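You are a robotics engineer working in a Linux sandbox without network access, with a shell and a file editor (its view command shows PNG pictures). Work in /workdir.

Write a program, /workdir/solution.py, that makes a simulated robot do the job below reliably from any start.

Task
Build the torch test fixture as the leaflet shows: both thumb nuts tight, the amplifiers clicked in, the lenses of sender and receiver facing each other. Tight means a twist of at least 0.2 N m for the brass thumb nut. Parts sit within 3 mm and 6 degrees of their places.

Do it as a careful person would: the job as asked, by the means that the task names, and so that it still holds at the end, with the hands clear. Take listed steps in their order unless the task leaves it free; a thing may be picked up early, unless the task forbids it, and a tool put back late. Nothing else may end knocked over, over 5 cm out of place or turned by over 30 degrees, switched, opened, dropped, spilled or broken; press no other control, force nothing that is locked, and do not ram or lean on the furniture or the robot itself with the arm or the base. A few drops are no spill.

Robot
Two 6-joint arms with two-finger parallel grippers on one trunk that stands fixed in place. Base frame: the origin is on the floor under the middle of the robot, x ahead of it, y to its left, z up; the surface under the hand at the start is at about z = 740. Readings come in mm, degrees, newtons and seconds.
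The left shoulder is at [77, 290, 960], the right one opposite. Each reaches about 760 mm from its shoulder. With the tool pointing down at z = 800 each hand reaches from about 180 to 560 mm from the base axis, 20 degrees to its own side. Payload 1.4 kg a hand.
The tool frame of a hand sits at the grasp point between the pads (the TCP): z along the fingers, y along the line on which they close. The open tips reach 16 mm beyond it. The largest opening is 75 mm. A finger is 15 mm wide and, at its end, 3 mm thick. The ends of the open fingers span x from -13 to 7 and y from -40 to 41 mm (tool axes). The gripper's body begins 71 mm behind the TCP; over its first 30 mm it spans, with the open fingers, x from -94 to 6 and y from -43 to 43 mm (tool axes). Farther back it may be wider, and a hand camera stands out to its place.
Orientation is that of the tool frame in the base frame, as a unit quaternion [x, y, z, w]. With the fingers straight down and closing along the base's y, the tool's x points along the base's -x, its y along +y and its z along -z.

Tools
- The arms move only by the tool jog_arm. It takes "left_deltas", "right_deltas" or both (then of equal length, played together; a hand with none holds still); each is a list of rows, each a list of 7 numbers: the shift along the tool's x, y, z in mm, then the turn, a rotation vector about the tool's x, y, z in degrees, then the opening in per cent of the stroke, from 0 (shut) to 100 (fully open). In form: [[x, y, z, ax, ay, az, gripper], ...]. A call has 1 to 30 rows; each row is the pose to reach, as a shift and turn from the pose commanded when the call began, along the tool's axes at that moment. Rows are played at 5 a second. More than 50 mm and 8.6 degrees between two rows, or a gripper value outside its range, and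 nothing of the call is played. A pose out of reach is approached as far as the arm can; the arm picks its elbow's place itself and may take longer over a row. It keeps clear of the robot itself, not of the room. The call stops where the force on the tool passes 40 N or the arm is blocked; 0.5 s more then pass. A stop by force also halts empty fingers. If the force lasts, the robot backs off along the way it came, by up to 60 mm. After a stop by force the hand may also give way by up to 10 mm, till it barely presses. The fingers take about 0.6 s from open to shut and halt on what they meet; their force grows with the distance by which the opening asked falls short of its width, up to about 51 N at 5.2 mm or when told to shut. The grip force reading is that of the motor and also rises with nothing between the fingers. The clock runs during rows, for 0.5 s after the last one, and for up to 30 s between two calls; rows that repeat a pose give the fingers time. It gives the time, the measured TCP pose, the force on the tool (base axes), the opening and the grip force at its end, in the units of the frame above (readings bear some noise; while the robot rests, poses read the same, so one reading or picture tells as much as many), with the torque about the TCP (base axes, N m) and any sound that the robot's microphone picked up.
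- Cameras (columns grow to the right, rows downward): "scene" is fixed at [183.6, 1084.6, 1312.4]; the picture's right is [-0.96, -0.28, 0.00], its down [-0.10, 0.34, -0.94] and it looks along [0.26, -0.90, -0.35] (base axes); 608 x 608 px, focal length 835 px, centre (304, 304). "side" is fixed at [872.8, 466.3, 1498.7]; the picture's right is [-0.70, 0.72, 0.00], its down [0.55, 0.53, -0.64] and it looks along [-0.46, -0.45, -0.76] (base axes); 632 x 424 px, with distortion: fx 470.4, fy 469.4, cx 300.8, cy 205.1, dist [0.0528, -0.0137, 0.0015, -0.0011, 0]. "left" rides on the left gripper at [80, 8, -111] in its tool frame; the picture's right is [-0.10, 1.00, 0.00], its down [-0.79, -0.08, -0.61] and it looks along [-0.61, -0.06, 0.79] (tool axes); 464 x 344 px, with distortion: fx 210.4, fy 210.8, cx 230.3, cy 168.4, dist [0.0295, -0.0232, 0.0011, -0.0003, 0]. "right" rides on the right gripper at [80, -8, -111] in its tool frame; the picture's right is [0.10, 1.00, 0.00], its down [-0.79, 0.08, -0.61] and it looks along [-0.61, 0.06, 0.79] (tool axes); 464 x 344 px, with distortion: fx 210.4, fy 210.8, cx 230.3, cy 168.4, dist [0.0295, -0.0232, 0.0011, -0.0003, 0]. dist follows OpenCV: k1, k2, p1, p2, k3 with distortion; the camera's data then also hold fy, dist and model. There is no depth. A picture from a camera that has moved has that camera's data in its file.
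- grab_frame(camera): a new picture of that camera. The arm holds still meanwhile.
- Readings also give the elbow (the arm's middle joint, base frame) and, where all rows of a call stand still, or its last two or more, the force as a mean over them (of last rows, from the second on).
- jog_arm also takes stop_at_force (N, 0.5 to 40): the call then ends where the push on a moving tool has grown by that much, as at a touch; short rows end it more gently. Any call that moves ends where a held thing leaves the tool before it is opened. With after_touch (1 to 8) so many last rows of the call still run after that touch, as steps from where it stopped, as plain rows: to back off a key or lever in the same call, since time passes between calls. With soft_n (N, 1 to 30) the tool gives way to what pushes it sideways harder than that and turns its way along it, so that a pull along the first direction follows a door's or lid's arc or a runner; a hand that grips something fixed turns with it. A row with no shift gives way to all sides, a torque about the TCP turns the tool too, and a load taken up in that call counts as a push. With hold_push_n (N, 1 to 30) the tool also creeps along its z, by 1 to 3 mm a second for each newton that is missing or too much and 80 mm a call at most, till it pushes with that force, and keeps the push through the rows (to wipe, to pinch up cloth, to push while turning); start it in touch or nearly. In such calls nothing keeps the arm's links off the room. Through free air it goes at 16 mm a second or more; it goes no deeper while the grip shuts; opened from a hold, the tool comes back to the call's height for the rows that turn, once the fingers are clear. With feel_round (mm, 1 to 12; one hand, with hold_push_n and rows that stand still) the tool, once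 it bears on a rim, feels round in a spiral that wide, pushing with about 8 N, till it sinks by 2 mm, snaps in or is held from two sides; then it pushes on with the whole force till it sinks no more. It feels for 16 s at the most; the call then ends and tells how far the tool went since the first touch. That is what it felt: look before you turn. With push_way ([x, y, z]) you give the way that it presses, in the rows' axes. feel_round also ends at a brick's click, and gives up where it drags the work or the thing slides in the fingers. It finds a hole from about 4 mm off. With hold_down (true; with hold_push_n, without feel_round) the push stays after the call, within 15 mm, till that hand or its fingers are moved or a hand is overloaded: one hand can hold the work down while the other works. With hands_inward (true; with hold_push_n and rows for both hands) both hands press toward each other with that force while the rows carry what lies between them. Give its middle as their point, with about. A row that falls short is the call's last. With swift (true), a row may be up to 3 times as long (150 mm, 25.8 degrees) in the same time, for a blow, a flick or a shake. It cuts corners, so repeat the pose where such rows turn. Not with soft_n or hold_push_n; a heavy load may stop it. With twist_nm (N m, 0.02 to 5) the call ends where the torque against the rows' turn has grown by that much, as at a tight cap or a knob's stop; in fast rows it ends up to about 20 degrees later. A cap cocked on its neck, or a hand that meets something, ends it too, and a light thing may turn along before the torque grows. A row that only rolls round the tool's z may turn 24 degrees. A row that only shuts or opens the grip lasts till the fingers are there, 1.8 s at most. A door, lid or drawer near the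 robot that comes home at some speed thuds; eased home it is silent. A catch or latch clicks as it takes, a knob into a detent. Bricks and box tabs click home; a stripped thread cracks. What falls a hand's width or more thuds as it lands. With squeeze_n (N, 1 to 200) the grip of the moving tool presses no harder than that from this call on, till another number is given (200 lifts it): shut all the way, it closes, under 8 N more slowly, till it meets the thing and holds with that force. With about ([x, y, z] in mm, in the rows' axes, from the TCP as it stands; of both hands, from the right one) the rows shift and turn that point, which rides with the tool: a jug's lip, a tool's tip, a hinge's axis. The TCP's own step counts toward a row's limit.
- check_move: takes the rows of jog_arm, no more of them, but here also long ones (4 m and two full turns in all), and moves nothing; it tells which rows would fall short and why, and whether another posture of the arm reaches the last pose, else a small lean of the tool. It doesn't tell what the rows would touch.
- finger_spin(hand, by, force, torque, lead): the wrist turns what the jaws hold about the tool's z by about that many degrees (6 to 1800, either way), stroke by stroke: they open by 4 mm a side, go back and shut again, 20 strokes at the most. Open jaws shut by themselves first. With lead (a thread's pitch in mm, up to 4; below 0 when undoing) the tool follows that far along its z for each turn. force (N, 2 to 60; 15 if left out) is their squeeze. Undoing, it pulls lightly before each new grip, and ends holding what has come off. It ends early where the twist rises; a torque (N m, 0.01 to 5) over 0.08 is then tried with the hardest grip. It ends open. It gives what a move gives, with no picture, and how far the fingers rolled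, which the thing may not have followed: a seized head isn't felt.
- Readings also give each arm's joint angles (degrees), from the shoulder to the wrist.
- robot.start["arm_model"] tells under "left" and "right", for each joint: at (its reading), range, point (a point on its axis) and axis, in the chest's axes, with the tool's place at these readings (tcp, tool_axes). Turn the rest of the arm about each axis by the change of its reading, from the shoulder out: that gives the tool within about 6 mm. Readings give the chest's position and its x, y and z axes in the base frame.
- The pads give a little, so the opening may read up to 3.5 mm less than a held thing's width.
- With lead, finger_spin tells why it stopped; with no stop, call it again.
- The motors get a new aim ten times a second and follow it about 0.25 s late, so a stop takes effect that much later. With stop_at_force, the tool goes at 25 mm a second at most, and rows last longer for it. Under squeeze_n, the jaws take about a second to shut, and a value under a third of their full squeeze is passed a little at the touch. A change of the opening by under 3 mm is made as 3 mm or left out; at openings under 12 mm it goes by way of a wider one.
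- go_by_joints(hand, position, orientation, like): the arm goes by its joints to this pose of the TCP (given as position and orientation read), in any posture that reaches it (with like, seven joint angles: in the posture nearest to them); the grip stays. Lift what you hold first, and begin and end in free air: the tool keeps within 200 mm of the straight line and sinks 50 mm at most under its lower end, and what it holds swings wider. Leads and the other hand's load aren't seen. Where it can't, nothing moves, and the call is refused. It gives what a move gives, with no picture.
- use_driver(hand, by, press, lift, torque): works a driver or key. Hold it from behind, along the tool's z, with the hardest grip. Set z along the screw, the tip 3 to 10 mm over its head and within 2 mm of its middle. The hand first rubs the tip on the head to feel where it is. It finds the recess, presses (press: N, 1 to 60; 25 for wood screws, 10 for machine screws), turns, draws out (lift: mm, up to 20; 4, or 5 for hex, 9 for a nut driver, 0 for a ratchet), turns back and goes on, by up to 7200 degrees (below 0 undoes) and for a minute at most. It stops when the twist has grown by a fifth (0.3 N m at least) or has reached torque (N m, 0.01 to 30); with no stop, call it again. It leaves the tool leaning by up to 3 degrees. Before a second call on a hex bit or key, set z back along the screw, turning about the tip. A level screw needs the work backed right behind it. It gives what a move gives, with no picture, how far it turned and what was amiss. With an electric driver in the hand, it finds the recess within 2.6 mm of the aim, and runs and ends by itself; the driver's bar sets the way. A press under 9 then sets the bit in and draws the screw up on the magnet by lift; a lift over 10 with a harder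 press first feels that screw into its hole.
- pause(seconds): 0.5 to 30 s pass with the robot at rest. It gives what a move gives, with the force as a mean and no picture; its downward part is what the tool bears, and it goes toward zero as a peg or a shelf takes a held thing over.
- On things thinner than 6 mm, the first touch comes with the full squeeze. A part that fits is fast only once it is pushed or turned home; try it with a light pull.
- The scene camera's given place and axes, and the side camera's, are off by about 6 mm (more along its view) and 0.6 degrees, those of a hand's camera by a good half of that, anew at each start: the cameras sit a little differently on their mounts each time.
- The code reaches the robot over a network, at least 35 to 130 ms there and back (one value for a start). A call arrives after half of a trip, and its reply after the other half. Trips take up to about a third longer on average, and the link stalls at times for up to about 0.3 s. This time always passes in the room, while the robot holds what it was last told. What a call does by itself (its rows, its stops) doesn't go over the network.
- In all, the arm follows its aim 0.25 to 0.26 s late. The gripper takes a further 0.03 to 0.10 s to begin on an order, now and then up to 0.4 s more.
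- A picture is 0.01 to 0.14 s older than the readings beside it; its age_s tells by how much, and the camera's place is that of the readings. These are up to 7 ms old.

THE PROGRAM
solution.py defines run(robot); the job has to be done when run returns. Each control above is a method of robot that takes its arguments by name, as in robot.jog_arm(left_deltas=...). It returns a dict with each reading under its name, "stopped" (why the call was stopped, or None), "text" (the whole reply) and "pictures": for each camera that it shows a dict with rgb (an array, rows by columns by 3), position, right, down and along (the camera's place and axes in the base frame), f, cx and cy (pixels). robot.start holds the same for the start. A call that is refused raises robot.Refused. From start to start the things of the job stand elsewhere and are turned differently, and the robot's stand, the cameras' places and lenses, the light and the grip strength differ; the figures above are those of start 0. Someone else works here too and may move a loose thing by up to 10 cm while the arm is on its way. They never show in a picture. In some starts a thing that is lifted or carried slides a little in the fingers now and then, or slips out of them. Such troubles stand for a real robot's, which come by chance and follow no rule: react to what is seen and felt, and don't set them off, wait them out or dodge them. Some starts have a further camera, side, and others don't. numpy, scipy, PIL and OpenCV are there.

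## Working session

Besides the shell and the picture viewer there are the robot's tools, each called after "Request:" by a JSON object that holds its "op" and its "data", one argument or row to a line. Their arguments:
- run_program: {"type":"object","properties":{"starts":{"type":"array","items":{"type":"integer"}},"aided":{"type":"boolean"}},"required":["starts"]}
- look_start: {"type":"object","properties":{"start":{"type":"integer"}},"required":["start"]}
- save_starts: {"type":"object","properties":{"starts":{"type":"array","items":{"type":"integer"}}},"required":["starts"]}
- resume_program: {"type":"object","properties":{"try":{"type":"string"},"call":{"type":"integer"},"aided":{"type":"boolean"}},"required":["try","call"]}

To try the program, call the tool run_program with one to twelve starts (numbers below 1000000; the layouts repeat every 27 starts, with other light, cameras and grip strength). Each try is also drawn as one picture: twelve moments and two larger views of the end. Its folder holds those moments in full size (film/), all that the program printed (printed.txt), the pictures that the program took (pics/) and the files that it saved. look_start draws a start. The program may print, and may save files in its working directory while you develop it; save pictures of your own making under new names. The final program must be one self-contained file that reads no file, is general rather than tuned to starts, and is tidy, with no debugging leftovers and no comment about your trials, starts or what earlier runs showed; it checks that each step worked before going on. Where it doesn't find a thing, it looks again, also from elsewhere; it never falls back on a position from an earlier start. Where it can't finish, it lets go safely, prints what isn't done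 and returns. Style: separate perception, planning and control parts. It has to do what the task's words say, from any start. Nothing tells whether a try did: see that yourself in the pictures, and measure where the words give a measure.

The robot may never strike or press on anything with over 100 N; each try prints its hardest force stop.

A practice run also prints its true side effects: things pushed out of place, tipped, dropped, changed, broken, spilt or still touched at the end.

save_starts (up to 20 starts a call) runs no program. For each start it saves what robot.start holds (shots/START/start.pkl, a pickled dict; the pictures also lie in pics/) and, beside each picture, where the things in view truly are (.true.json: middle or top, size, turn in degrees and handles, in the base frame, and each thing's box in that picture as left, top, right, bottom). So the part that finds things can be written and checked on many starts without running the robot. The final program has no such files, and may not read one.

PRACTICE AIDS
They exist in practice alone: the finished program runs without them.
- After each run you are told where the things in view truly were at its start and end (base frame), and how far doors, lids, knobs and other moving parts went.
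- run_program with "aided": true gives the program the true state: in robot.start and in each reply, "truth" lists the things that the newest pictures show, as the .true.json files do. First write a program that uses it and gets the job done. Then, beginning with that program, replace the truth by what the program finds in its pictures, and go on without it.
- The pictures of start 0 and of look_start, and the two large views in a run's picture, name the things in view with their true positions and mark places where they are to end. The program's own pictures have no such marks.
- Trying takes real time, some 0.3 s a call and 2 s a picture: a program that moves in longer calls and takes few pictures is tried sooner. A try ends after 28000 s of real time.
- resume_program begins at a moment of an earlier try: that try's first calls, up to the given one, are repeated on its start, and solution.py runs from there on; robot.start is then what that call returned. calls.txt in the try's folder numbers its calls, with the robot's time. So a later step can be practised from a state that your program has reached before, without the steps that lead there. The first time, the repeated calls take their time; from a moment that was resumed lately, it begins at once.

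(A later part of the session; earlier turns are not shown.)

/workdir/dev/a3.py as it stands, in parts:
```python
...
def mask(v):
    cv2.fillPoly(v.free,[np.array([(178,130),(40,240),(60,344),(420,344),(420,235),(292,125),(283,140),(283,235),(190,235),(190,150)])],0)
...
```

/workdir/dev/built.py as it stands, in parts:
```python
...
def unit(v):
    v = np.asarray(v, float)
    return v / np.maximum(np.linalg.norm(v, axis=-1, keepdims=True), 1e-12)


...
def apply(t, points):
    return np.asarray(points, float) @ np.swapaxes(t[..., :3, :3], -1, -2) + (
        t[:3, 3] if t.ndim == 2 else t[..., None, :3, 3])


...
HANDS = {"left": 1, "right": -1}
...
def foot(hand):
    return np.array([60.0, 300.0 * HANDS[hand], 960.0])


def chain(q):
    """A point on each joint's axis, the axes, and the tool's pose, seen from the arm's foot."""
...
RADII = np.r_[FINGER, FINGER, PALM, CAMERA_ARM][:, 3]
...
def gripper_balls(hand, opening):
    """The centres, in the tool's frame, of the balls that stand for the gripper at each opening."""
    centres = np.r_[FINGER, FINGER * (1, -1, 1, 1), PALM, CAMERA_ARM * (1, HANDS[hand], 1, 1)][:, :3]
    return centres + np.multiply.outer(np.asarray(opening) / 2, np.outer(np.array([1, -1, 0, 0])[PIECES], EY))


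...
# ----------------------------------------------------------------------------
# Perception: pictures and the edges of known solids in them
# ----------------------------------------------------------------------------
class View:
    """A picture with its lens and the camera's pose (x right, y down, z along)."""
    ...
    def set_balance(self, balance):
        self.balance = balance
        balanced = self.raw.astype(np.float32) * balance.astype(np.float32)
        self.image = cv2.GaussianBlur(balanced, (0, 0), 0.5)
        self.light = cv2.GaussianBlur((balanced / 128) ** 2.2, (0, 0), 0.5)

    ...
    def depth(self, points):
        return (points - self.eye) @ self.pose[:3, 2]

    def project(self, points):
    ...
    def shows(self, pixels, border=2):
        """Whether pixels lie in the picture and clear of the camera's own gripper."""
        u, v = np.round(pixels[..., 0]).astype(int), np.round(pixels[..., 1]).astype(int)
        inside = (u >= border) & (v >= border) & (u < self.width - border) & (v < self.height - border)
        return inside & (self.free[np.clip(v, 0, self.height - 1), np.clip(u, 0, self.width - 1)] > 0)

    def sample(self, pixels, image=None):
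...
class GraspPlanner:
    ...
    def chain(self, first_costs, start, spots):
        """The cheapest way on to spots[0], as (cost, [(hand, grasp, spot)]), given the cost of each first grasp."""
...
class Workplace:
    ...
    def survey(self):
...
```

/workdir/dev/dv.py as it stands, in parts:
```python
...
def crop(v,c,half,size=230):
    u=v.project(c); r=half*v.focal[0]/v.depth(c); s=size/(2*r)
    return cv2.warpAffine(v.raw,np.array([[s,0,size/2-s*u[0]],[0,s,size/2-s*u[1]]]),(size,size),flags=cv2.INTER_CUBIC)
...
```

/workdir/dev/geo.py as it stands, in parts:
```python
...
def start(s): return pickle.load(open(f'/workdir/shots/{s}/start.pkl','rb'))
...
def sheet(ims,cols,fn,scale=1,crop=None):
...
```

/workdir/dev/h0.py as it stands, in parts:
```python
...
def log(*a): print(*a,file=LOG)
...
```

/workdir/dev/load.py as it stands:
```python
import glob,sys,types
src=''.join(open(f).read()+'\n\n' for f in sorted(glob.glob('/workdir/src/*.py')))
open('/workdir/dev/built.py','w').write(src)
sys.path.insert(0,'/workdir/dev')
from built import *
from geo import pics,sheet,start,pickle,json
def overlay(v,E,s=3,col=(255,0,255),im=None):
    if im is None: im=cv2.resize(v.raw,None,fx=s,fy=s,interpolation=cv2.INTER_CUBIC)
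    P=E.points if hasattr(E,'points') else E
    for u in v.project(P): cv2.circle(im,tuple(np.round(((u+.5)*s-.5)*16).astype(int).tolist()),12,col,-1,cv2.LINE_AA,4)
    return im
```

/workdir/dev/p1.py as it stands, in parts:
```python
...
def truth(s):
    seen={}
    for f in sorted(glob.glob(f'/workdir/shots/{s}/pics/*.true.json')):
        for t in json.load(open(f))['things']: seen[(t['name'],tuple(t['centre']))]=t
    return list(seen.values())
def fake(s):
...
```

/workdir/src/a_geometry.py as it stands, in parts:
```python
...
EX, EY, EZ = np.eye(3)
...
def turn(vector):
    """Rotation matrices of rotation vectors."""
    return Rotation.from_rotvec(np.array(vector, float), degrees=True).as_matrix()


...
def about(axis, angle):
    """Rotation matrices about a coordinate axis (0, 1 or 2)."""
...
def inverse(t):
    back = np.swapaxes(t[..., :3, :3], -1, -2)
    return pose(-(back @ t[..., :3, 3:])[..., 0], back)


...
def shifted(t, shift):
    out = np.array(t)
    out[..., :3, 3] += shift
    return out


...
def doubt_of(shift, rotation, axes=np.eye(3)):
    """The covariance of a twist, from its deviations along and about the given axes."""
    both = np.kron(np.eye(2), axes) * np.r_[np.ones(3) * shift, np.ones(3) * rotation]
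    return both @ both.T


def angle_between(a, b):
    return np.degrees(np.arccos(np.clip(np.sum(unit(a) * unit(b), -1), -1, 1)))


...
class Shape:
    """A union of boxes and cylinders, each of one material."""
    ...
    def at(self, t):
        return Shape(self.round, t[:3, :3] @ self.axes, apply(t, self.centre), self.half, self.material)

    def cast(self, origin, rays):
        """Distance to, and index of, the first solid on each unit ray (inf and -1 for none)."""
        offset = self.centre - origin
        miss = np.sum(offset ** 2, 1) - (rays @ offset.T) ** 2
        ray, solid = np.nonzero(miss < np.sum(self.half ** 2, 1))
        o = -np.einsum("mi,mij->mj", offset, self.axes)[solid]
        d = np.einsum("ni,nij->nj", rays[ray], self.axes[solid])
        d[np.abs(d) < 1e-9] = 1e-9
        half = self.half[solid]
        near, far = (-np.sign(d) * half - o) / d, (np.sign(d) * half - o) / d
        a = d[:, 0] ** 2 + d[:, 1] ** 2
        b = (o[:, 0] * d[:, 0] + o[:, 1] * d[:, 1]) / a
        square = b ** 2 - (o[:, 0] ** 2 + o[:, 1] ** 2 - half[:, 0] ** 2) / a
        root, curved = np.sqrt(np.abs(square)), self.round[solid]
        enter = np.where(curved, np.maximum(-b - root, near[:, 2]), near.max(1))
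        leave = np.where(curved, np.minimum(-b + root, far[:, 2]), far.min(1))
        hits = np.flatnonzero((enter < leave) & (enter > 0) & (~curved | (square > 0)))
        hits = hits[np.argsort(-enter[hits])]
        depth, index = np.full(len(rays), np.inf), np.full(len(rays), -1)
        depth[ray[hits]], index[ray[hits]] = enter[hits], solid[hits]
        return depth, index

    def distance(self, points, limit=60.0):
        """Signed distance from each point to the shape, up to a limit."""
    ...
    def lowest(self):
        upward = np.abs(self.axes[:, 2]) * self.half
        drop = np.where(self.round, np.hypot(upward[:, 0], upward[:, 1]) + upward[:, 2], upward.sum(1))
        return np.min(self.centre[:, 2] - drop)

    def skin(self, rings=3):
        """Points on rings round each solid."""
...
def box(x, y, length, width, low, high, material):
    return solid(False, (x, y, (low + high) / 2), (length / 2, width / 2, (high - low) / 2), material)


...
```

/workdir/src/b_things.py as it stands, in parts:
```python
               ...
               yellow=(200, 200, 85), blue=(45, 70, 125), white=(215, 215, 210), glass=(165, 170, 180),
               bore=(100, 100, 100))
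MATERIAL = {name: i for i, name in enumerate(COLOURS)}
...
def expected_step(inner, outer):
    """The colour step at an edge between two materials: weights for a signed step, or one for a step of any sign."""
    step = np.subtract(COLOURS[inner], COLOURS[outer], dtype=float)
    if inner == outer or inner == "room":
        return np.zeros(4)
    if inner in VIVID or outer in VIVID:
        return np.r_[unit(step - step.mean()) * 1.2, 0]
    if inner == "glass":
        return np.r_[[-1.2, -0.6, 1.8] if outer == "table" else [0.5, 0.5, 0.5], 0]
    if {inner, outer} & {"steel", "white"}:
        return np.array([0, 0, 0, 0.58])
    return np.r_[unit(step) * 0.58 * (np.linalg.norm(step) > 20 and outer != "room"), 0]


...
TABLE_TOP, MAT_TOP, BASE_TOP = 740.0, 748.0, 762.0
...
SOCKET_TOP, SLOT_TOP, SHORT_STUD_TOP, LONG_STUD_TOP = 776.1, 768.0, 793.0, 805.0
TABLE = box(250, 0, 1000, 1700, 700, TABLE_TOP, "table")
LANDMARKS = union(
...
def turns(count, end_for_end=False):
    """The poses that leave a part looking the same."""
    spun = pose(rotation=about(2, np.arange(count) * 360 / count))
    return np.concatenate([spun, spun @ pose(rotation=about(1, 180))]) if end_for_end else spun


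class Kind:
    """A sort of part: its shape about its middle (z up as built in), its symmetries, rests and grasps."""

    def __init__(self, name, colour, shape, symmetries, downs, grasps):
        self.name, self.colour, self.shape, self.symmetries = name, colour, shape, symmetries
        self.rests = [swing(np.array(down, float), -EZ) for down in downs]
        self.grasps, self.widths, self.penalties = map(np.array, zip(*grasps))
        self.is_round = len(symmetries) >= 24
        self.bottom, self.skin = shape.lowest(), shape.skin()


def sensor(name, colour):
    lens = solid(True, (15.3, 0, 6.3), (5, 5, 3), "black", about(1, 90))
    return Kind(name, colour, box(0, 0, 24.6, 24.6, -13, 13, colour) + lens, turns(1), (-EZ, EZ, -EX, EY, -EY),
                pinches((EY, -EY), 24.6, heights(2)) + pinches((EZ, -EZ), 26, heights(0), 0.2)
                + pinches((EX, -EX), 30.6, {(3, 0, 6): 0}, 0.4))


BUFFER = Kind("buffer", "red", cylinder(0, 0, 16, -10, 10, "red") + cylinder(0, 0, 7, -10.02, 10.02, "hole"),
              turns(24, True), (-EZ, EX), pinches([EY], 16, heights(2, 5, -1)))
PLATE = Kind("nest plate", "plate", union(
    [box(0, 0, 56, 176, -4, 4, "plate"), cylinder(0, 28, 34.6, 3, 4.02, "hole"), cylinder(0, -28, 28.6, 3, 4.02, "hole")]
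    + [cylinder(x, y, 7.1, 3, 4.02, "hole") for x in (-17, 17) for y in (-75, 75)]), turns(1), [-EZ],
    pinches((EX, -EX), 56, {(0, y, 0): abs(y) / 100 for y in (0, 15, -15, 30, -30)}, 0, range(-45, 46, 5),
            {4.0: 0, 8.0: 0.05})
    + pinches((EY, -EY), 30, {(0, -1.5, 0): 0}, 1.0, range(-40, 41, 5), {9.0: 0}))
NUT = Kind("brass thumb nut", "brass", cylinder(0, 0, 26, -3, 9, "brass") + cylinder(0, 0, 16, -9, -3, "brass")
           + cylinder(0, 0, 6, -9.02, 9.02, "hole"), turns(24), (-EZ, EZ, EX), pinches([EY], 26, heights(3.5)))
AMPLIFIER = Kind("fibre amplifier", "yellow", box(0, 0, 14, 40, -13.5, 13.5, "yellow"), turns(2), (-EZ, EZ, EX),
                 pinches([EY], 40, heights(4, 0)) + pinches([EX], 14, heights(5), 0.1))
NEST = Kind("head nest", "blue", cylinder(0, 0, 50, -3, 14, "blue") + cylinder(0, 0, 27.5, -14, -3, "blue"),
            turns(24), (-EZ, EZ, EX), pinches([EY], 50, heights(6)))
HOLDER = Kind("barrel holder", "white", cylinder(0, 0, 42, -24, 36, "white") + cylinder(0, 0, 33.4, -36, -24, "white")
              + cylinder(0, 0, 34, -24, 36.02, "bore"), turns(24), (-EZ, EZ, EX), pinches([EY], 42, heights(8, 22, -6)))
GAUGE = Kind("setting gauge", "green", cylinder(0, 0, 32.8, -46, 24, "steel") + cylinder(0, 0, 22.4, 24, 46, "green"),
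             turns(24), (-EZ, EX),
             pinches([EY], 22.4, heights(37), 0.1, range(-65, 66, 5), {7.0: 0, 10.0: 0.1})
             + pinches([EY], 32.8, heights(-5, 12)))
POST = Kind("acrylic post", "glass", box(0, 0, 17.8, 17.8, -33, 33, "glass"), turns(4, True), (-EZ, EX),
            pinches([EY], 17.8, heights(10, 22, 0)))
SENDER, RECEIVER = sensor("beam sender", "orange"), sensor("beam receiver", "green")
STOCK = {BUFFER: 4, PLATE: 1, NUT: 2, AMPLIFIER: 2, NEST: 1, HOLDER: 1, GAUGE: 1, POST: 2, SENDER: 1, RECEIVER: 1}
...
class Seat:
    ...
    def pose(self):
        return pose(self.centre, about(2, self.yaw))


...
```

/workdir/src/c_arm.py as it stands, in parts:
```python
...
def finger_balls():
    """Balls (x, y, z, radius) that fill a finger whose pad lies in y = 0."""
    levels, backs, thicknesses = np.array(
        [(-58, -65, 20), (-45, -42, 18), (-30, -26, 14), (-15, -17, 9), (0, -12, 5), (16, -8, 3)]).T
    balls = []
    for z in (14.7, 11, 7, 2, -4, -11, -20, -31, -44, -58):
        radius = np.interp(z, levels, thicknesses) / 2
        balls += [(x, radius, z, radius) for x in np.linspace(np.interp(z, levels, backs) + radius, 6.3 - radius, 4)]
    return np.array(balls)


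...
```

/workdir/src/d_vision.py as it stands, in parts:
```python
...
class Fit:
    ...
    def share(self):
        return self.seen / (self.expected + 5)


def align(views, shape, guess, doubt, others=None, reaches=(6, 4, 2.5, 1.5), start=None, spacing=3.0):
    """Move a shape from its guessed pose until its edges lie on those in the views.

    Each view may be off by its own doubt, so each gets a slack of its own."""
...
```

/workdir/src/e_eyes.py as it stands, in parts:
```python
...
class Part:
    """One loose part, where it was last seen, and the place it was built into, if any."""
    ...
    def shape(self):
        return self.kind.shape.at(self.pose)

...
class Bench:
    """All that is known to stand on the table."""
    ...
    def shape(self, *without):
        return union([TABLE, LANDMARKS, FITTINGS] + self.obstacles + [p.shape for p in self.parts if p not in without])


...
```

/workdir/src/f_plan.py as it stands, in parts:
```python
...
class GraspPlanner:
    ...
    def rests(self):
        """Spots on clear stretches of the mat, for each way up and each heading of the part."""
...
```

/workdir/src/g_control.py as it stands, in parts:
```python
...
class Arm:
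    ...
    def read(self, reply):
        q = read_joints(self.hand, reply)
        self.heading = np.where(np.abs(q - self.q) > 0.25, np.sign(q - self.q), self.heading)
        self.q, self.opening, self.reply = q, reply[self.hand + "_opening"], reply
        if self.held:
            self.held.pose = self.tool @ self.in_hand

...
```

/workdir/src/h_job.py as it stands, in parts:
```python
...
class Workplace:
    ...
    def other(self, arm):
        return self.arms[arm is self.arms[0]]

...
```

View /workdir/v/0.png

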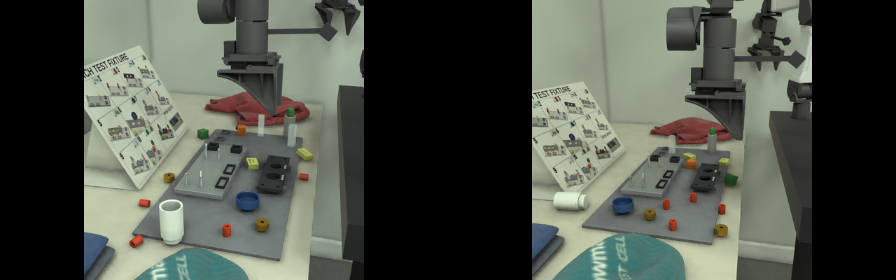

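```bash
cd /workdir/dev && export OMP_NUM_THREADS=1; cat > sv.py <<'E'
from p1 import *
import os
SETS=lambda: sorted(glob.glob('/workdir/runs/*/survey.pkl'))
def load_survey(f):
    D=pickle.load(open(f,'rb')); V=[]
    for d in D['views']:
        v=View.__new__(View); v.__dict__.update(d); v.raw=cv2.imdecode(d['png'],1); v.free=cv2.imdecode(d['free'],0); v.set_balance(d['balance']); V.append(v)
    D['V']=V; D['start']=int(f.split('start')[1].split('/')[0]); T=truth(D['start']%27); pl=[t for t in T if t['name']=='nest plate'][0]['centre']; F=np.array([pl[0]+150,pl[1],0])
    D['T']=[dict(t,c=np.array(t['centre'])-F) for t in T]; D['F']=F; return D
def ortho(v,z,x=(-350,450),y=(-900,600),s=3,image=None):
    X,Y=np.meshgrid(np.arange(x[1],x[0],-s),np.arange(y[1],y[0],-s),indexing='ij'); P=np.stack([X,Y,0*X+z],-1); u=v.project(P)
    return v.sample(u,image), v.shows(u)&(v.depth(P)>30)
E
python3 - <<'E'
from sv import *
ims=[]
for f in SETS()[:8]:
    D=load_survey(f); v=[v for v in D['V'] if v.camera=='scene'][0]; im,ok=ortho(v,740); im=np.clip(im*ok[...,None],0,255).astype(np.uint8)
    for y in (-600,-700,-800): im[:12,(600-y)//3]=(255,0,0)
    ims.append(im); print(D['start'],D['F'],[v.camera for v in D['V'][12:]])
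sheet(ims,4,'0',.9)
E
```

```text
27 [560. -40.   0.] ['side', 'scene']
29 [460. -90.   0.] ['scene', 'side']
32 [410.  10.   0.] ['side', 'scene']
35 [510.  10.   0.] ['scene', 'side']
36 [510.  60.   0.] ['side', 'scene']
37 [560. -40.   0.] ['scene', 'side']
40 [560. -40.   0.] ['side', 'scene']
42 [510.  10.   0.] ['side', 'scene']
```

View /workdir/v/0.png

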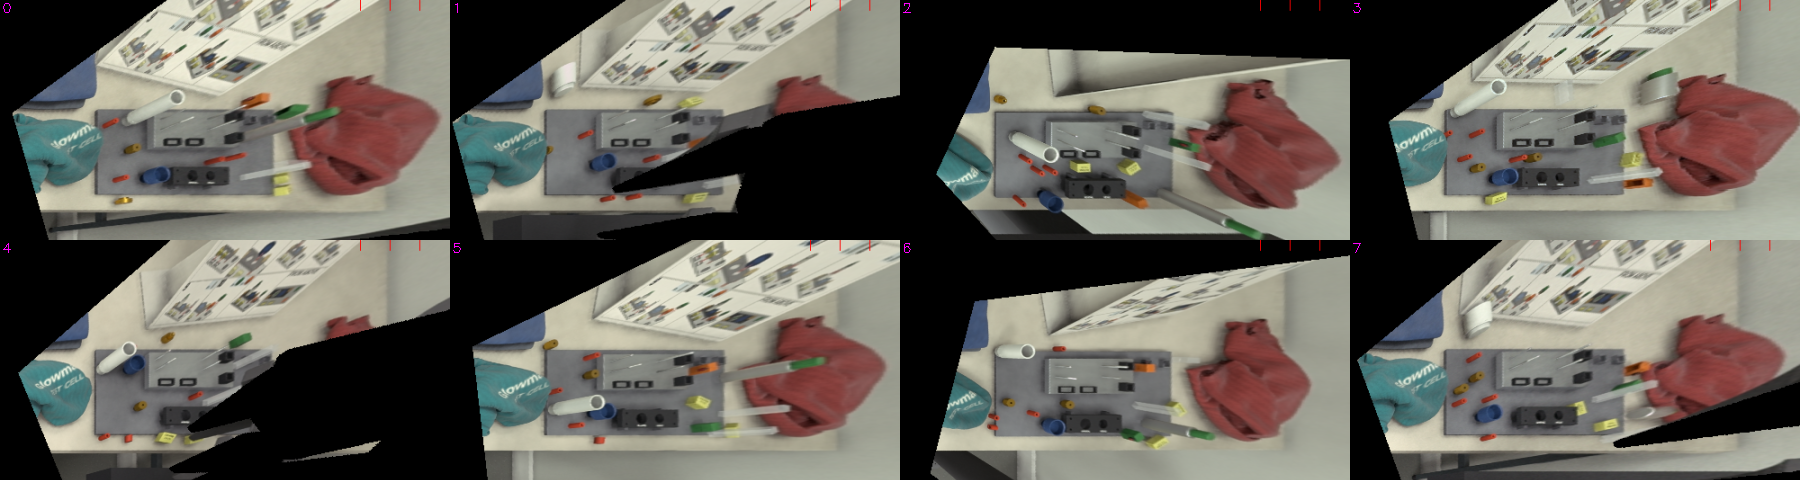

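```bash
cd /workdir/dev && export OMP_NUM_THREADS=1; python3 - <<'E'
from sv import *
import re
np.set_printoptions(precision=2)
park=np.array([72,-12,100,78,0,0.])
allX=[]
for f in SETS():
    L=[l for l in open(f.replace('survey.pkl','log.txt')) if l.startswith('glide')]
    for h in HANDS:
        R=[[np.array(x.split(),float) for x in re.findall(r'\[([^\]]*)\]',l)[:2]] for l in L if l.split()[1]==h]
        d=np.array([r[0] for r in R]); e=np.array([r[1] for r in R]); o=''
        for j in range(6):
            k=np.abs(d[:,j])>3; A=np.c_[np.sign(d[k,j]),np.ones(k.sum())]; c=np.linalg.lstsq(A,e[k,j],rcond=None)[0]; o+=f' |{c[0]:5.2f} {c[1]:5.2f} ~{np.std(e[k,j]-A@c):.2f}'
        print(f.split('start')[1][:2],h[0],o)
# scene camera blocking
cams=[]
for s in range(27):
    arms,B,F=fake(s); cams.append((View(start(s)['pictures']['scene']).given[:3,3],F[:3,3]))
print(np.array([c[0] for c in cams]).min(0),np.array([c[0] for c in cams]).max(0))
for q in ([72,-12,100,78,0,0],[15,-35,100,80,0,0],[0,-40,95,80,0,0],[0,-50,105,80,0,0],[0,-45,90,70,0,0],[30,-50,100,80,0,0]):
    q=np.array(q,float); P,_,T=chain(q); pts=np.r_[apply(T,gripper_balls('left',75)),np.concatenate([np.linspace(P[k],P[k+1],8) for k in range(4)])]+foot('left'); R=np.r_[RADII,np.full(32,48)]; n=[]
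    for c,F in cams:
        tg=np.mgrid[-180:61:40,-270:271:60,790:791].reshape(3,-1).T+F; d=unit(tg-c); o=pts-c; miss=np.sqrt(np.maximum(np.sum(o**2,1)-(d@o.T)**2,0)); n.append(np.mean((miss<R).any(1)))
    print(q,(T[:3,3]+foot('left')).round(),P[2].round(),'blocked',np.mean(n).round(2),np.max(n).round(2))
E
```

```text
27 l  | 0.05 -0.11 ~0.16 |-0.07  0.10 ~0.14 |-0.42  0.70 ~0.44 | 0.20 -0.93 ~0.68 | 0.28 -0.03 ~0.30 | 0.72 -0.08 ~0.15
27 r  | 0.01  0.04 ~0.25 | 0.24  0.14 ~0.25 | 0.36  0.48 ~0.53 | 0.82 -0.13 ~0.34 | 0.54 -0.03 ~0.21 | 1.02 -0.05 ~0.27
29 l  | 0.01 -0.04 ~0.12 | 0.03  0.16 ~0.27 |-0.06  0.20 ~0.38 | 0.72  0.01 ~0.63 | 0.70 -0.04 ~0.09 | 0.94  0.17 ~0.17
29 r  | 0.09  0.02 ~0.12 | 0.07  0.18 ~0.25 |-0.06  0.06 ~0.34 | 0.60  0.13 ~0.38 | 0.30 -0.09 ~0.23 | 0.72 -0.14 ~0.49
32 l  |-0.04 -0.11 ~0.20 |-0.08  0.11 ~0.23 | 0.10  0.28 ~0.37 | 0.68  0.12 ~0.41 | 0.82  0.05 ~0.17 | 0.87  0.44 ~0.52
32 r  |-0.03 -0.07 ~0.13 | 0.06  0.18 ~0.30 |-0.01  0.35 ~0.36 | 0.77 -0.17 ~0.31 | 0.46  0.03 ~0.08 | 0.74 -0.15 ~0.19
35 l  | 0.10  0.08 ~0.21 | 0.14  0.07 ~0.19 | 0.02  0.45 ~0.67 | 0.93 -0.18 ~0.45 | 0.69  0.03 ~0.18 | 1.00  0.29 ~0.35
35 r  |-0.09  0.09 ~0.13 | 0.23  0.27 ~0.22 | 0.23  0.08 ~0.52 | 0.88 -0.08 ~0.47 | 0.21 -0.14 ~0.15 | 0.70 -0.11 ~0.44
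36 l  | 0.06 -0.07 ~0.13 | 0.16  0.30 ~0.32 |-0.02  0.09 ~0.50 | 0.79  0.16 ~0.32 | 0.58  0.10 ~0.08 | 1.04  0.12 ~0.22
36 r  | 0.09 -0.03 ~0.15 |-0.19 -0.07 ~0.25 |-0.35  0.73 ~0.37 | 0.86 -0.15 ~0.21 | 0.50 -0.06 ~0.29 | 0.92 -0.11 ~0.22
37 l  | 0.03 -0.04 ~0.08 | 0.13  0.27 ~0.18 |-0.01  0.40 ~0.27 | 0.50 -0.83 ~0.62 | 0.66  0.05 ~0.18 | 0.86  0.13 ~0.12
37 r  | 0.15 -0.08 ~0.18 | 0.21  0.47 ~0.25 | 0.30 -0.36 ~0.10 | 0.74  0.22 ~0.15 | 0.55  0.08 ~0.47 | 0.95 -0.12 ~0.21
40 l  |-0.10 -0.13 ~0.22 |-0.09 -0.06 ~0.38 |-0.26  0.22 ~0.57 | 0.50 -0.14 ~0.42 | 0.62  0.04 ~0.22 | 0.82 -0.09 ~0.32
40 r  | 0.12 -0.02 ~0.17 | 0.16  0.20 ~0.31 | 0.20  0.27 ~0.67 | 0.84  0.20 ~0.25 | 0.55  0.00 ~0.29 | 1.03 -0.14 ~0.29
42 l  |-0.05 -0.03 ~0.09 | 0.14  0.16 ~0.16 | 0.17  0.00 ~0.52 | 0.92 -0.43 ~0.61 | 0.55  0.08 ~0.23 | 0.85  0.21 ~0.37
42 r  |-0.06  0.08 ~0.13 | 0.05  0.15 ~0.41 | 0.10  0.16 ~0.35 | 0.88 -0.04 ~0.26 | 0.32 -0.23 ~0.29 | 0.64 -0.24 ~0.40
[-158.   592.1 1048.5] [ 844.1 1195.  1409.1]
[ 72. -12. 100.  78.   0.   0.] [ 129.  512. 1043.] [-11. -33. 258.] blocked 0.08 0.59
[ 15. -35. 100.  80.   0.   0.] [ 221.  343. 1112.] [-127.  -34.  216.] blocked 0.0 0.09
[  0. -40.  95.  80.   0.   0.] [ 215.  300. 1151.] [-150.    0.  202.] blocked 0.0 0.09
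[  0. -50. 105.  80.   0.   0.] [ 183.  300. 1118.] [-182.    0.  170.] blocked 0.0 0.09
[  0. -45.  90.  70.   0.   0.] [ 223.  300. 1221.] [-167.    0.  187.] blocked 0.0 0.09
[ 30. -50. 100.  80.   0.   0.] [ 166.  361. 1145.] [-158.  -91.  170.] blocked 0.0 0.09
```

```bash
cd /workdir/dev && export OMP_NUM_THREADS=1; python3 - <<'E'
from sv import *
ims=[]
for f in SETS():
    D=load_survey(f)
    for t in D['T']:
        if 'post' in t['name'] and (t['tilt']>5 or len(ims)<10):
            vs=sorted([v for v in D['V'][:12] if v.shows(v.project(t['c']),15)],key=lambda v:np.linalg.norm(v.eye-t['c']))[:4]+[v for v in D['V'] if v.camera=='scene']
            for v in vs: v.raw=np.clip(v.image,0,255).astype(np.uint8)
            row=[crop(v,t['c'],50,170) for v in vs]; ims+=row+[0*row[0]]*(5-len(row)); print(D['start'],t['c'],t['tilt'])
sheet(ims,10,'0')
E
sed -i 's/^from p1 import \*/from p1 import *\nfrom dv import crop,show/' sv.py; python3 - <<'E'
from sv import *
ims=[]
for f in SETS():
    D=load_survey(f)
    for t in D['T']:
        if 'post' in t['name'] and (t['tilt']>5 or len(ims)<10):
            vs=sorted([v for v in D['V'][:12] if v.shows(v.project(t['c']),15)],key=lambda v:np.linalg.norm(v.eye-t['c']))[:4]+[v for v in D['V'] if v.camera=='scene']
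            for v in vs: v.raw=np.clip(v.image,0,255).astype(np.uint8)
            row=[crop(v,t['c'],50,170) for v in vs]; ims+=row+[0*row[0]]*(5-len(row)); print(D['start'],t['c'],t['tilt'])
sheet(ims,10,'0')
E
```

```text
27 [-145. -185.  781.] 0
27 [-103. -337.  749.] 90
35 [130. -86. 749.] 90
40 [  52. -328.  749.] 90Traceback (most recent call last):
  File "<stdin>", line 9, in <module>
NameError: name 'crop' is not defined
```

View /workdir/v/0.png

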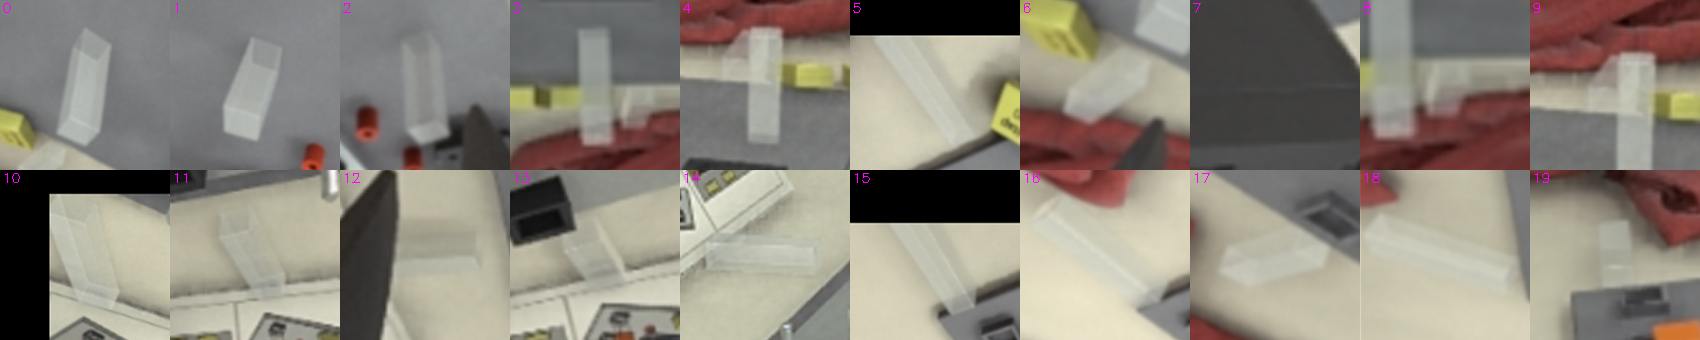

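```bash
cd /workdir/dev && export OMP_NUM_THREADS=1; python3 - <<'E'
from sv import *
ims=[]; M=[]
for f in SETS():
    D=load_survey(f)
    for v in D['V']: v.raw=np.clip(v.image,0,255).astype(np.uint8)
    for t in D['T']:
        n=t['name']
        if ('beam' in n or 'nut' in n or 'holder' in n or 'gauge' in n) and t['tilt']>5:
            vs=sorted([v for v in D['V'][:12] if v.shows(v.project(t['c']),15)],key=lambda v:np.linalg.norm(v.eye-t['c']))[:3]
            row=[crop(v,t['c'],28 if 'beam' in n or 'nut' in n else 55,125) for v in vs]; ims+=row+[0*row[0]]*(3-len(row)); print(len(ims)-3,D['start'],n[-6:],t['tilt'],end='; ')
    if D['start']==27: M=[cv2.resize(np.where(v.free[...,None]>0,v.raw,v.raw//2+np.array([100,0,0],np.uint8)),(312,232)) for v in D['V'][6:12]]
sheet(ims,15,'0'); a=cv2.imread('/workdir/v/0.png'); m=np.hstack(M)[...,::-1]; cv2.imwrite('/workdir/v/0.png',np.vstack([a[:,:1872],m]))
E
```

```text
0 27 sender 90; 3 27 ceiver 67; 6 27 mb nut 90; 9 29 holder 90; 12 29 ceiver 20; 15 29 mb nut 90; 18 29 mb nut 90; 21 32 mb nut 7; 24 32 mb nut 180; 27 35  gauge 90; 30 35 sender 90; 33 36 mb nut 180; 36 42 holder 90; 39 42  gauge 90; 42 42 sender 90; 
```

View /workdir/v/0.png

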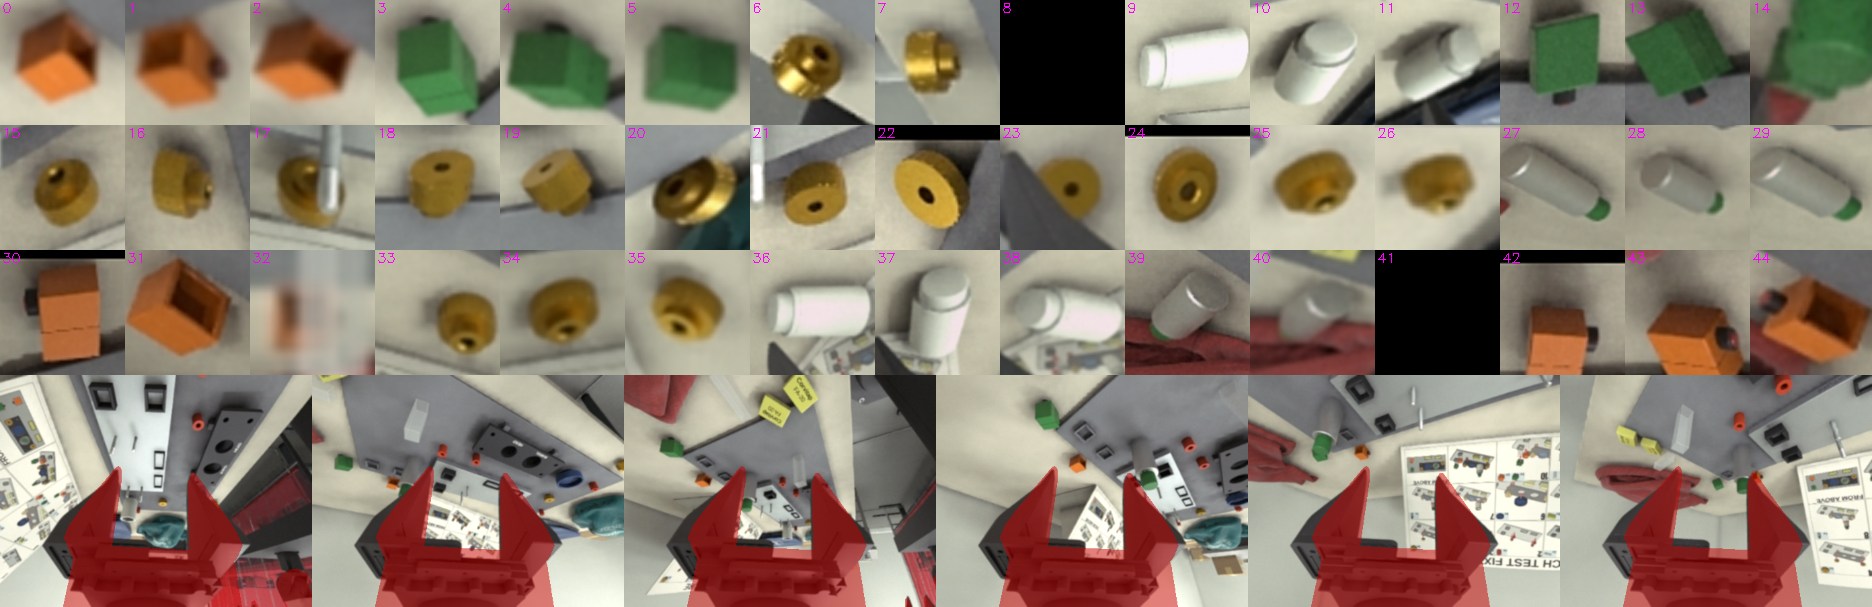

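```bash
cd /workdir && mv src/h_job.py src/i_job.py && mv src/g_control.py src/h_control.py && mv src/f_plan.py src/g_plan.py && mv src/e_eyes.py src/f_eyes.py && python3 - <<'E'
p='src/c_arm.py'; s=open(p).read()
s=s.replace("[(-58, -65, 20), (-45, -42, 18), (-30, -26, 14), (-15, -17, 9)","[(-58, -65, 30), (-45, -42, 24), (-30, -26, 15), (-15, -17, 9)")
open(p,'w').write(s)
p='src/b_things.py'; s=open(p).read()
s=s.replace("""               bore=(100, 100, 100))""","""               bore=(100, 100, 100), paper=(215, 215, 205), cloth=(0, 0, 0))""")
s=s.replace("""    if inner == outer or inner == "room":
        return np.zeros(4)
""","""    if inner == outer or {inner, outer} & {"cloth"}:
        return np.zeros(4)
    if inner == "bore":
        return np.array([-0.58, -0.58, -0.58, 0])
""")
s=s.replace('TABLE = box(250, 0, 1000, 1700, 700, TABLE_TOP, "table")','TABLE = box(150, 105, 800, 1590, 700, TABLE_TOP, "table")\nWALL = box(0, -740, 1600, 100, 700, 1600, "room")')
s=s.replace('''    def __init__(self, name, colour, shape, symmetries, downs, grasps):
        self.name, self.colour, self.shape, self.symmetries = name, colour, shape, symmetries
''','''    def __init__(self, name, colour, shape, symmetries, look_alikes, downs, grasps):
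        self.name, self.colour, self.shape = name, colour, shape
        self.symmetries, self.look_alikes = symmetries, look_alikes
''')
s=s.replace('''    return Kind(name, colour, box(0, 0, 24.6, 24.6, -13, 13, colour) + lens, turns(1), (-EZ, EZ, -EX, EY, -EY),''',
'''    return Kind(name, colour, box(0, 0, 24.6, 24.6, -13, 13, colour) + lens + box(0, 0, 19, 19, -13.02, -12, "bore"),
                turns(1), pose(rotation=Rotation.create_group("O").as_matrix()), (-EZ, EZ, -EX, EY, -EY),''')
s=s.replace("turns(24, True), (-EZ, EX)","turns(24, True), turns(1), (-EZ, EX)")
s=s.replace("turns(1), [-EZ],","turns(1), turns(2), [-EZ],")
s=s.replace("turns(24), (-EZ, EZ, EX)","turns(24), turns(1, True), (-EZ, EZ, EX)")
s=s.replace("turns(2), (-EZ, EZ, EX)","turns(2), turns(1, True), (-EZ, EZ, EX)")
s=s.replace("turns(24), (-EZ, EX),","turns(24), turns(1), (-EZ, EX),")
s=s.replace("turns(4, True), (-EZ, EX)","turns(4, True), turns(1), (-EZ, EX)")
s=s.replace("self.bottom, self.skin = shape.lowest(), shape.skin()","self.bottom, self.skin = shape.lowest(), shape.skin()\n        self.radius = np.linalg.norm(self.skin, axis=1).max()")
open(p,'w').write(s)
E
cat > src/e_find.py <<'E'
# ----------------------------------------------------------------------------
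# Perception: finding parts, the leaflet and the cloths
# ----------------------------------------------------------------------------
TINTS = dict(red=(7, 9, 0.42), orange=(21, 11, 0.38), brass=(42, 12, 0.33), yellow=(58, 14, 0.2),
             green=(114, 32, 0.14), blue=(222, 18, 0.22))  # hue, its spread, least saturation
FLOORS = [MATERIAL[name] for name in ("table", "mat", "base", "cradle", "room")]
BENCH_AREA = np.array([(-250.0, -420.0), (230.0, 410.0)])


def ramp(values, zero, one):
    return np.clip((values - zero) / (one - zero), -1, 1)


def backdrop_of(view, scene):
    """The material that the known things put at each pixel."""
    pixels = np.mgrid[0:view.height:2, 0:view.width:2][::-1] + 0.5
    index = scene.cast(view.eye, view.rays(pixels.reshape(2, -1).T))[1].reshape(pixels.shape[1:])
    return np.kron(np.where(index < 0, MATERIAL["room"], scene.material[index]), np.ones((2, 2), int))[
           :view.height, :view.width]


def excess(values, mask, unit_size):
    """By how much values exceed their median nearby, within a mask."""
    if not mask.any():
        return values * 0
    level = (values - np.median(values[mask])) / unit_size + 128
    return (level - cv2.medianBlur(np.where(mask, np.clip(level, 0, 255), 128).astype(np.uint8), 91)) * unit_size


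def likeness(view, backdrop, material):
    """How much each pixel looks like a material, from -1 to 1; 0 where the view cannot tell."""
    image = cv2.GaussianBlur(view.image, (0, 0), 0.6) + 1
    hue, saturation, value = cv2.split(cv2.cvtColor(image, cv2.COLOR_RGB2HSV))
    if material in TINTS:
        middle, spread, least = TINTS[material]
        like = np.minimum(ramp(np.abs((hue - middle + 180) % 360 - 180), spread, 0.6 * spread),
                          ramp(saturation, least, 1.25 * least))
    elif material == "plate":
        like = ramp(value, 90, 75)
    else:
        mat, table = (cv2.erode(np.uint8(backdrop == MATERIAL[name]) * view.free, np.ones((3, 3))) > 0
                      for name in ("mat", "table"))
        blueness = cv2.GaussianBlur(np.log(image[..., 2] / image[..., 0]), (0, 0), 1.0)
        like = (mat * ramp(excess(np.log(value), mat, 0.005), 0.06, 0.14)
                + table * ramp(excess(blueness, table, 0.002), 0.022, 0.045)) * (saturation < 0.25)
        like = np.maximum(like, -0.3) if material == "steel" else like
    mute = (backdrop == MATERIAL[material]) | (like < 0) & ~np.isin(backdrop, FLOORS) | (view.free == 0)
    return np.where(mute, 0, like).astype(np.float32)


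def sharpest(views, point, count):
    """The views that show a point largest."""
    showing = [view for view in views if view.shows(view.project(point), 6) and view.depth(point) > 40]
    return sorted(showing, key=lambda view: np.linalg.norm(point - view.eye) / view.focal[0])[:count]


class Ground:
    """The height of the top of the known things over the bench."""

    CELL = 2.0

    def __init__(self, scene):
        self.scene = scene = scene[~np.isin(scene.material, [MATERIAL[name] for name in ("room", "paper", "cloth")])]
        self.heights = {}

    def under(self, centre, reach):
        """A function that gives the height under points within reach of a centre."""
        steps = np.arange(-reach, reach + self.CELL, self.CELL)
        grid = np.stack(np.meshgrid(steps, steps, [-1e5], indexing="ij"), -1).reshape(-1, 3)
        rays = unit(grid)
        depth = self.scene.cast(np.r_[centre[:2], TABLE_TOP + 1e5], rays)[0]
        heights = np.maximum(TABLE_TOP + 1e5 + depth * rays[:, 2], TABLE_TOP).reshape(len(steps), -1)

        def height(points):
            cells = np.clip(np.round((points[..., :2] - centre[:2] + reach) / self.CELL), 0, len(steps) - 1).astype(int)
            return heights[cells[..., 0], cells[..., 1]]
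        return height


def dropped(kind, poses, height):
    """The poses raised or lowered until the part touches what is under it."""
    points = apply(poses, kind.shape.skin(5) * 0.97)
    rise = np.max(height(points) - points[..., 2], -1) + 0.03 * np.max(poses[:, None, 2, 3] - points[..., 2], -1)
    return shifted(poses, np.outer(rise, EZ))


def label_contrast(views, place):
    """How much darker an amplifier's upper line of print is than the lower one, summed over the views."""
    total = 0.0
    for view in views:
        sight = unit(apply(inverse(place), view.eye))
        band = np.mgrid[7:8, -15:15.1:1.5, 2:7.1:1].reshape(3, -1).T * (np.sign(sight[0]), 1, 1)
        pixels = view.project(apply(place, np.array([band, band * (1, 1, -1)])))
        if abs(sight[0]) > 0.4 and view.shows(pixels).all():
            upper, lower = view.sample(pixels).mean((1, 2))
            total += np.clip(np.log(lower / upper), -0.1, 0.1)
    return total


def best_look_alike(kind, views, place, others):
    """The fit of the likeliest of the poses that are easily mistaken for one, and its lead over the next."""
    def merit(fit):
        return fit.merit + (200 * label_contrast(views, fit.pose) if kind is AMPLIFIER else 0)

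    places = place @ kind.look_alikes
    if len(places) > 4:
        places = sorted(places, key=lambda p: -align(views, kind.shape, p, doubt_of(0.5, 1), others, [1.5]).merit)[:3]
    fits = sorted((align(views, kind.shape, p, doubt_of(2, 5), others, (4, 2.5, 1.5)) for p in places), key=merit)
    return fits[-1], merit(fits[-1]) - merit(fits[-2]) if len(fits) > 1 else np.inf


class Finder:
    """Searches views for a kind of part among the things that are known."""

    def __init__(self, views, scene, kind):
        self.views, self.scene, self.kind = views, scene, kind
        self.materials = [kind.colour] + ["steel"] * (kind is GAUGE)
        self.maps = {}
        for view in views:
            backdrop = backdrop_of(view, scene)
            self.maps.update({(view, name): likeness(view, backdrop, name) for name in self.materials})

    def support(self, views, material, points):
        """How well the views agree that there is a material at each point."""
        votes = np.array([view.sample(pixels, self.maps[view, material]) * view.shows(pixels) * (view.depth(points) > 40)
                          for view, pixels in ((view, view.project(points)) for view in views)])
        return votes.sum(0) / (np.abs(votes).sum(0) + 0.7)

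    def proposals(self, area, count):
        """The likeliest places in an area, from patches of the part's colour that stand out from their surroundings."""
        levels = [749.0, 757.0, 768.0, 782.0, 800.0] + [830.0] * (self.kind is GAUGE)
        grid = np.stack(np.meshgrid(np.arange(*area[:, 0], 4.0), np.arange(*area[:, 1], 4.0), levels, indexing="ij"), -1)
        support = self.support(self.views, self.kind.colour, grid)
        size = np.median(self.kind.shape.half[self.kind.shape.material == MATERIAL[self.kind.colour]][0]) / 4
        merit = cv2.GaussianBlur(support, (0, 0), 0.45 * size)
        merit -= 0.6 * cv2.morphologyEx(merit + 1, cv2.MORPH_OPEN, np.ones((int(4 * size) + 7,) * 2))
        points = []
        while len(points) < count and merit.max() > -0.25:
            points.append(grid[np.unravel_index(np.argmax(merit), merit.shape)])
            merit[np.linalg.norm((grid - points[-1])[..., :2], axis=-1) < 0.6 * self.kind.radius + 8] = -np.inf
        return points

    def colour_score(self, views, poses):
        """How well each pose puts the part's surface on its colour, and the air round it off that colour."""
        scores = []
        for material in self.materials:
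            solids = self.kind.shape[self.kind.shape.material == MATERIAL[material]]
            inside, outside = (self.support(views, material, apply(poses, solids.grown(by).skin())) for by in (-1.5, 5))
            scores.append(inside.mean(1) - 0.3 * np.maximum(outside, 0).mean(1))
        return np.average(scores, 0, [1, 0.5][:len(scores)])

    def rough_poses(self, views, point):
        """For each way that the part can rest, the pose near a point that best matches the colours."""
        kind, random = self.kind, np.random.default_rng(0)
        height = Ground(self.scene).under(point, 1.6 * kind.radius + 16)
        anchor = kind.shape.centre[kind.shape.material == MATERIAL[kind.colour]][0]
        found = []
        for rest in kind.rests[:1] if len(kind.look_alikes) > 4 else kind.rests:
            best = np.zeros((1, 5))
            for count, scatter in ((420, (*[2 + 0.2 * kind.radius] * 2, 9, 9, 200)), (200, (2.5, 2.5, 6, 6, 10)),
                                   (200, (1.3, 1.3, 4, 4, 5))):
                draws = best[np.arange(count) % len(best)] + scatter * random.normal(size=(count, 5))
                draws[::2, 2:4] = 0
                rotations = turn(draws[:, 2:] * (1, 1, 0)) @ about(2, draws[:, 4]) @ rest
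                poses = dropped(kind, pose(point + draws[:, :3] * (1, 1, 0) - rotations @ anchor, rotations), height)
                scores = self.colour_score(views, poses) - 0.003 * np.linalg.norm(draws[:, 2:4], axis=1)
                best = draws[np.argsort(-scores)[:10]]
            found.append((scores.max(), poses[np.argmax(scores)]))
        top = max(score for score, _ in found)
        return [place for score, place in found if score > max(top - 0.25, 0)]

    def examine(self, point):
        """The best fit of the part near a point and how convincing it is; None if there is nothing like it."""
        views = sharpest(self.views, point, 6)
        fits = [align(views, self.kind.shape, place, doubt_of(2.5, 7), self.scene, (5, 3, 1.5))
                for place in (self.rough_poses(views, point) if views else [])]
        if not fits:
            return None
        fit, lead = best_look_alike(self.kind, views, max(fits, key=lambda f: f.merit).pose, self.scene)
        return self.colour_score(views, fit.pose[None])[0] + fit.share, fit, views, lead

    def search(self, area, count):
        """Up to count (belief, fit, views, lead) of separate parts in an area, the most convincing first."""
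        found = []
        candidates = filter(None, map(self.examine, self.proposals(area, count + 2)))
        for candidate in sorted(candidates, key=lambda c: -c[0]):
            core = apply(candidate[1].pose, self.kind.skin * 0.6)
            if all(self.kind.shape.at(other[1].pose).distance(core).min() > 0 for other in found):
                found.append(candidate)
        return found
E
python3 - <<'E'
p='/workdir/src/a_geometry.py'; s=open(p).read()
s=s.replace('''    def cast(self, origin, rays):''','''    def grown(self, margin):
        return Shape(self.round, self.axes, self.centre, self.half + margin, self.material)

    def cast(self, origin, rays):''')
open(p,'w').write(s)
p='/workdir/src/d_vision.py'; s=open(p).read()
s=s.replace('''        return self.seen / (self.expected + 5)
''','''        return self.seen / (self.expected + 5)

    @property
    def merit(self):
        return self.seen - 0.25 * self.expected
''')
open(p,'w').write(s)
E
cat > dev/t1.py <<'E'
from sv import *
import multiprocessing as mp,sys
ORDER=[PLATE,NEST,SENDER,AMPLIFIER,NUT,BUFFER,GAUGE,RECEIVER,HOLDER,POST]
def work(f):
    D=load_survey(f); V=D['V']; B=Bench(); o=[]; t0=time.time()
    for k in ORDER:
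        t1=time.time(); R=Finder(V,B.shape(),k).search(BENCH_AREA,STOCK[k]); T=[t for t in D['T'] if t['name']==k.name]; s=k.name.split()[-1][:4]+':'
        for i,(b,fit,vs,lead) in enumerate(R):
            t=min(T,key=lambda t:np.linalg.norm(t['c']-fit.pose[:3,3])); e=np.linalg.norm(t['c']-fit.pose[:3,3]); tl=angle_between(fit.pose[:3,2],EZ); dt=abs(tl-t['tilt'])
            if k in(BUFFER,POST): dt=min(dt,abs(180-tl-t['tilt']))
            if i<STOCK[k]:
                B.parts.append(Part(k,fit.pose,None)); s+=f' {b:.2f}'+(f'/{lead:.0f}' if lead<1e9 else '')+(f'[BAD e{e:.0f} t{tl:.0f}/{t["tilt"]} n{len(vs)}]' if e>3 or dt>8 else '')
            else: s+=f' ({b:.2f})'; break
        if len(R)<STOCK[k]: s+=' MISSING'
        o.append(s)
    return f"{D['start']} t{time.time()-t0:.0f} "+' | '.join(o)
if __name__=='__main__':
    S=[f for f in SETS() if len(sys.argv)<2 or f.split('start')[1].split('/')[0] in sys.argv[1:]]
    print('\n'.join(mp.Pool(2).map(work,S)))
E
cd dev; export OMP_NUM_THREADS=1; python3 t1.py 2>&1 | tail -12
```

```text
27 t18 plat: 0.84/0[BAD e12 t5/0 n6] | nest: 1.44/153 (0.22) | send: 1.29/14[BAD e4 t93/90 n6] | ampl: 1.30/77 MISSING | nut: 1.51/53 1.06/12 | buff: 1.55 1.51 1.50 1.48 (0.88) | gaug: 0.74 (0.61) | rece: 1.28/2[BAD e5 t71/67 n6] | hold: 1.21/91 (0.57) | post: 1.34 0.75[BAD e444 t95/0 n5] (0.74)
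29 t19 plat: 0.73/4[BAD e5 t7/0 n6] | nest: 1.39/136 (0.59) | send: 1.36/19 | ampl: 1.48/90 1.30/73 | nut: 1.11/16 1.09/26 | buff: 1.50 1.43 1.10 1.09 (0.87) | gaug: 0.97 (0.61) | rece: 1.37/11[BAD e4 t20/20 n6] | hold: 0.76/70 (0.26) | post: 1.11 0.96 (0.14)
32 t17 plat: 1.26/107 (0.58) | nest: 1.33/101 (0.67) | send: 1.39/13[BAD e3 t2/0 n6] (0.25) | ampl: 1.52/157 1.51/230 | nut: 1.23/31 0.89/2[BAD e1 t1/180 n6] | buff: 1.52 1.48 1.46 1.46 (0.62) | gaug: 1.09 (0.56) | rece: 1.05/12[BAD e4 t1/0 n6] | hold: 0.39/5[BAD e650 t174/0 n3] (0.28) | post: 1.20 0.96 (0.42)
35 t17 plat: 1.47/98 (0.42) | nest: 1.45/134 (0.58) | send: 1.27/9[BAD e4 t92/90 n6] | ampl: 1.51/118 1.27/148 | nut: 1.52/48 1.44/46 | buff: 1.45 1.39 1.33 1.08 (0.87) | gaug: 0.57[BAD e258 t85/90 n6] (0.40) | rece: MISSING | hold: 0.42/2[BAD e633 t85/0 n6] | post: 1.31 0.60[BAD e4 t90/90 n6] (0.29)
36 t18 plat: 0.77/1[BAD e516 t14/0 n6] (0.53) | nest: 0.61/1[BAD e325 t1/0 n5] (0.35) | send: 1.18/15[BAD e3 t1/0 n6] | ampl: 1.06/40 1.05/95 | nut: 0.80/9 0.50/14[BAD e25 t4/0 n6] | buff: 0.91[BAD e390 t92/0 n3] 0.85[BAD e352 t90/0 n4] 0.80[BAD e354 t88/0 n4] MISSING | gaug: 0.85 (0.56) | rece: 0.93/3[BAD e3 t1/0 n6] | hold: 0.33/4[BAD e158 t90/0 n6] (-0.11) | post: 0.99 0.52[BAD e64 t5/0 n6] (0.41)
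37 t18 plat: 0.91/0[BAD e6 t6/0 n6] | nest: 1.34/139 (0.55) | send: 1.55/26[BAD e3 t1/0 n6] | ampl: 1.51/153 1.01/120 | nut: 1.56/64 1.19/21 | buff: 1.55 1.37 1.23 1.12 (0.88) | gaug: 1.09 (0.59) | rece: 1.14/10[BAD e5 t3/0 n6] | hold: 0.34/10[BAD e41 t89/0 n6] (0.12) | post: 1.02 0.68 (0.60)
40 t18 plat: 0.82/5[BAD e14 t2/0 n6] | nest: 1.38/125 (0.11) | send: 1.59/13 | ampl: 1.21/8 0.88/37 | nut: 1.56/40 1.53/23 | buff: 1.47 1.11 1.04 0.98 (0.91) | gaug: 0.99 (0.43) | rece: 1.35/18[BAD e3 t1/0 n6] | hold: 0.52/9[BAD e557 t96/0 n6] (0.16) | post: 1.46 0.92
42 t16 plat: 0.70/18[BAD e5 t8/0 n6] (0.20) | nest: 1.49/156 (0.51) | send: 1.03/0[BAD e14 t82/90 n6] (1.01) | ampl: 0.90/150[BAD e8 t87/90 n6] 0.75/21[BAD e10 t92/90 n6] (0.42) | nut: 1.54/68 1.50/34 | buff: 1.54 1.54 1.49 1.07 (0.91) | gaug: 0.55[BAD e154 t88/90 n6] | rece: MISSING | hold: 0.89/3[BAD e12 t90/90 n6] (0.87) | post: 0.68[BAD e264 t15/0 n6] 0.57[BAD e3 t6/0 n6] (0.55)
```

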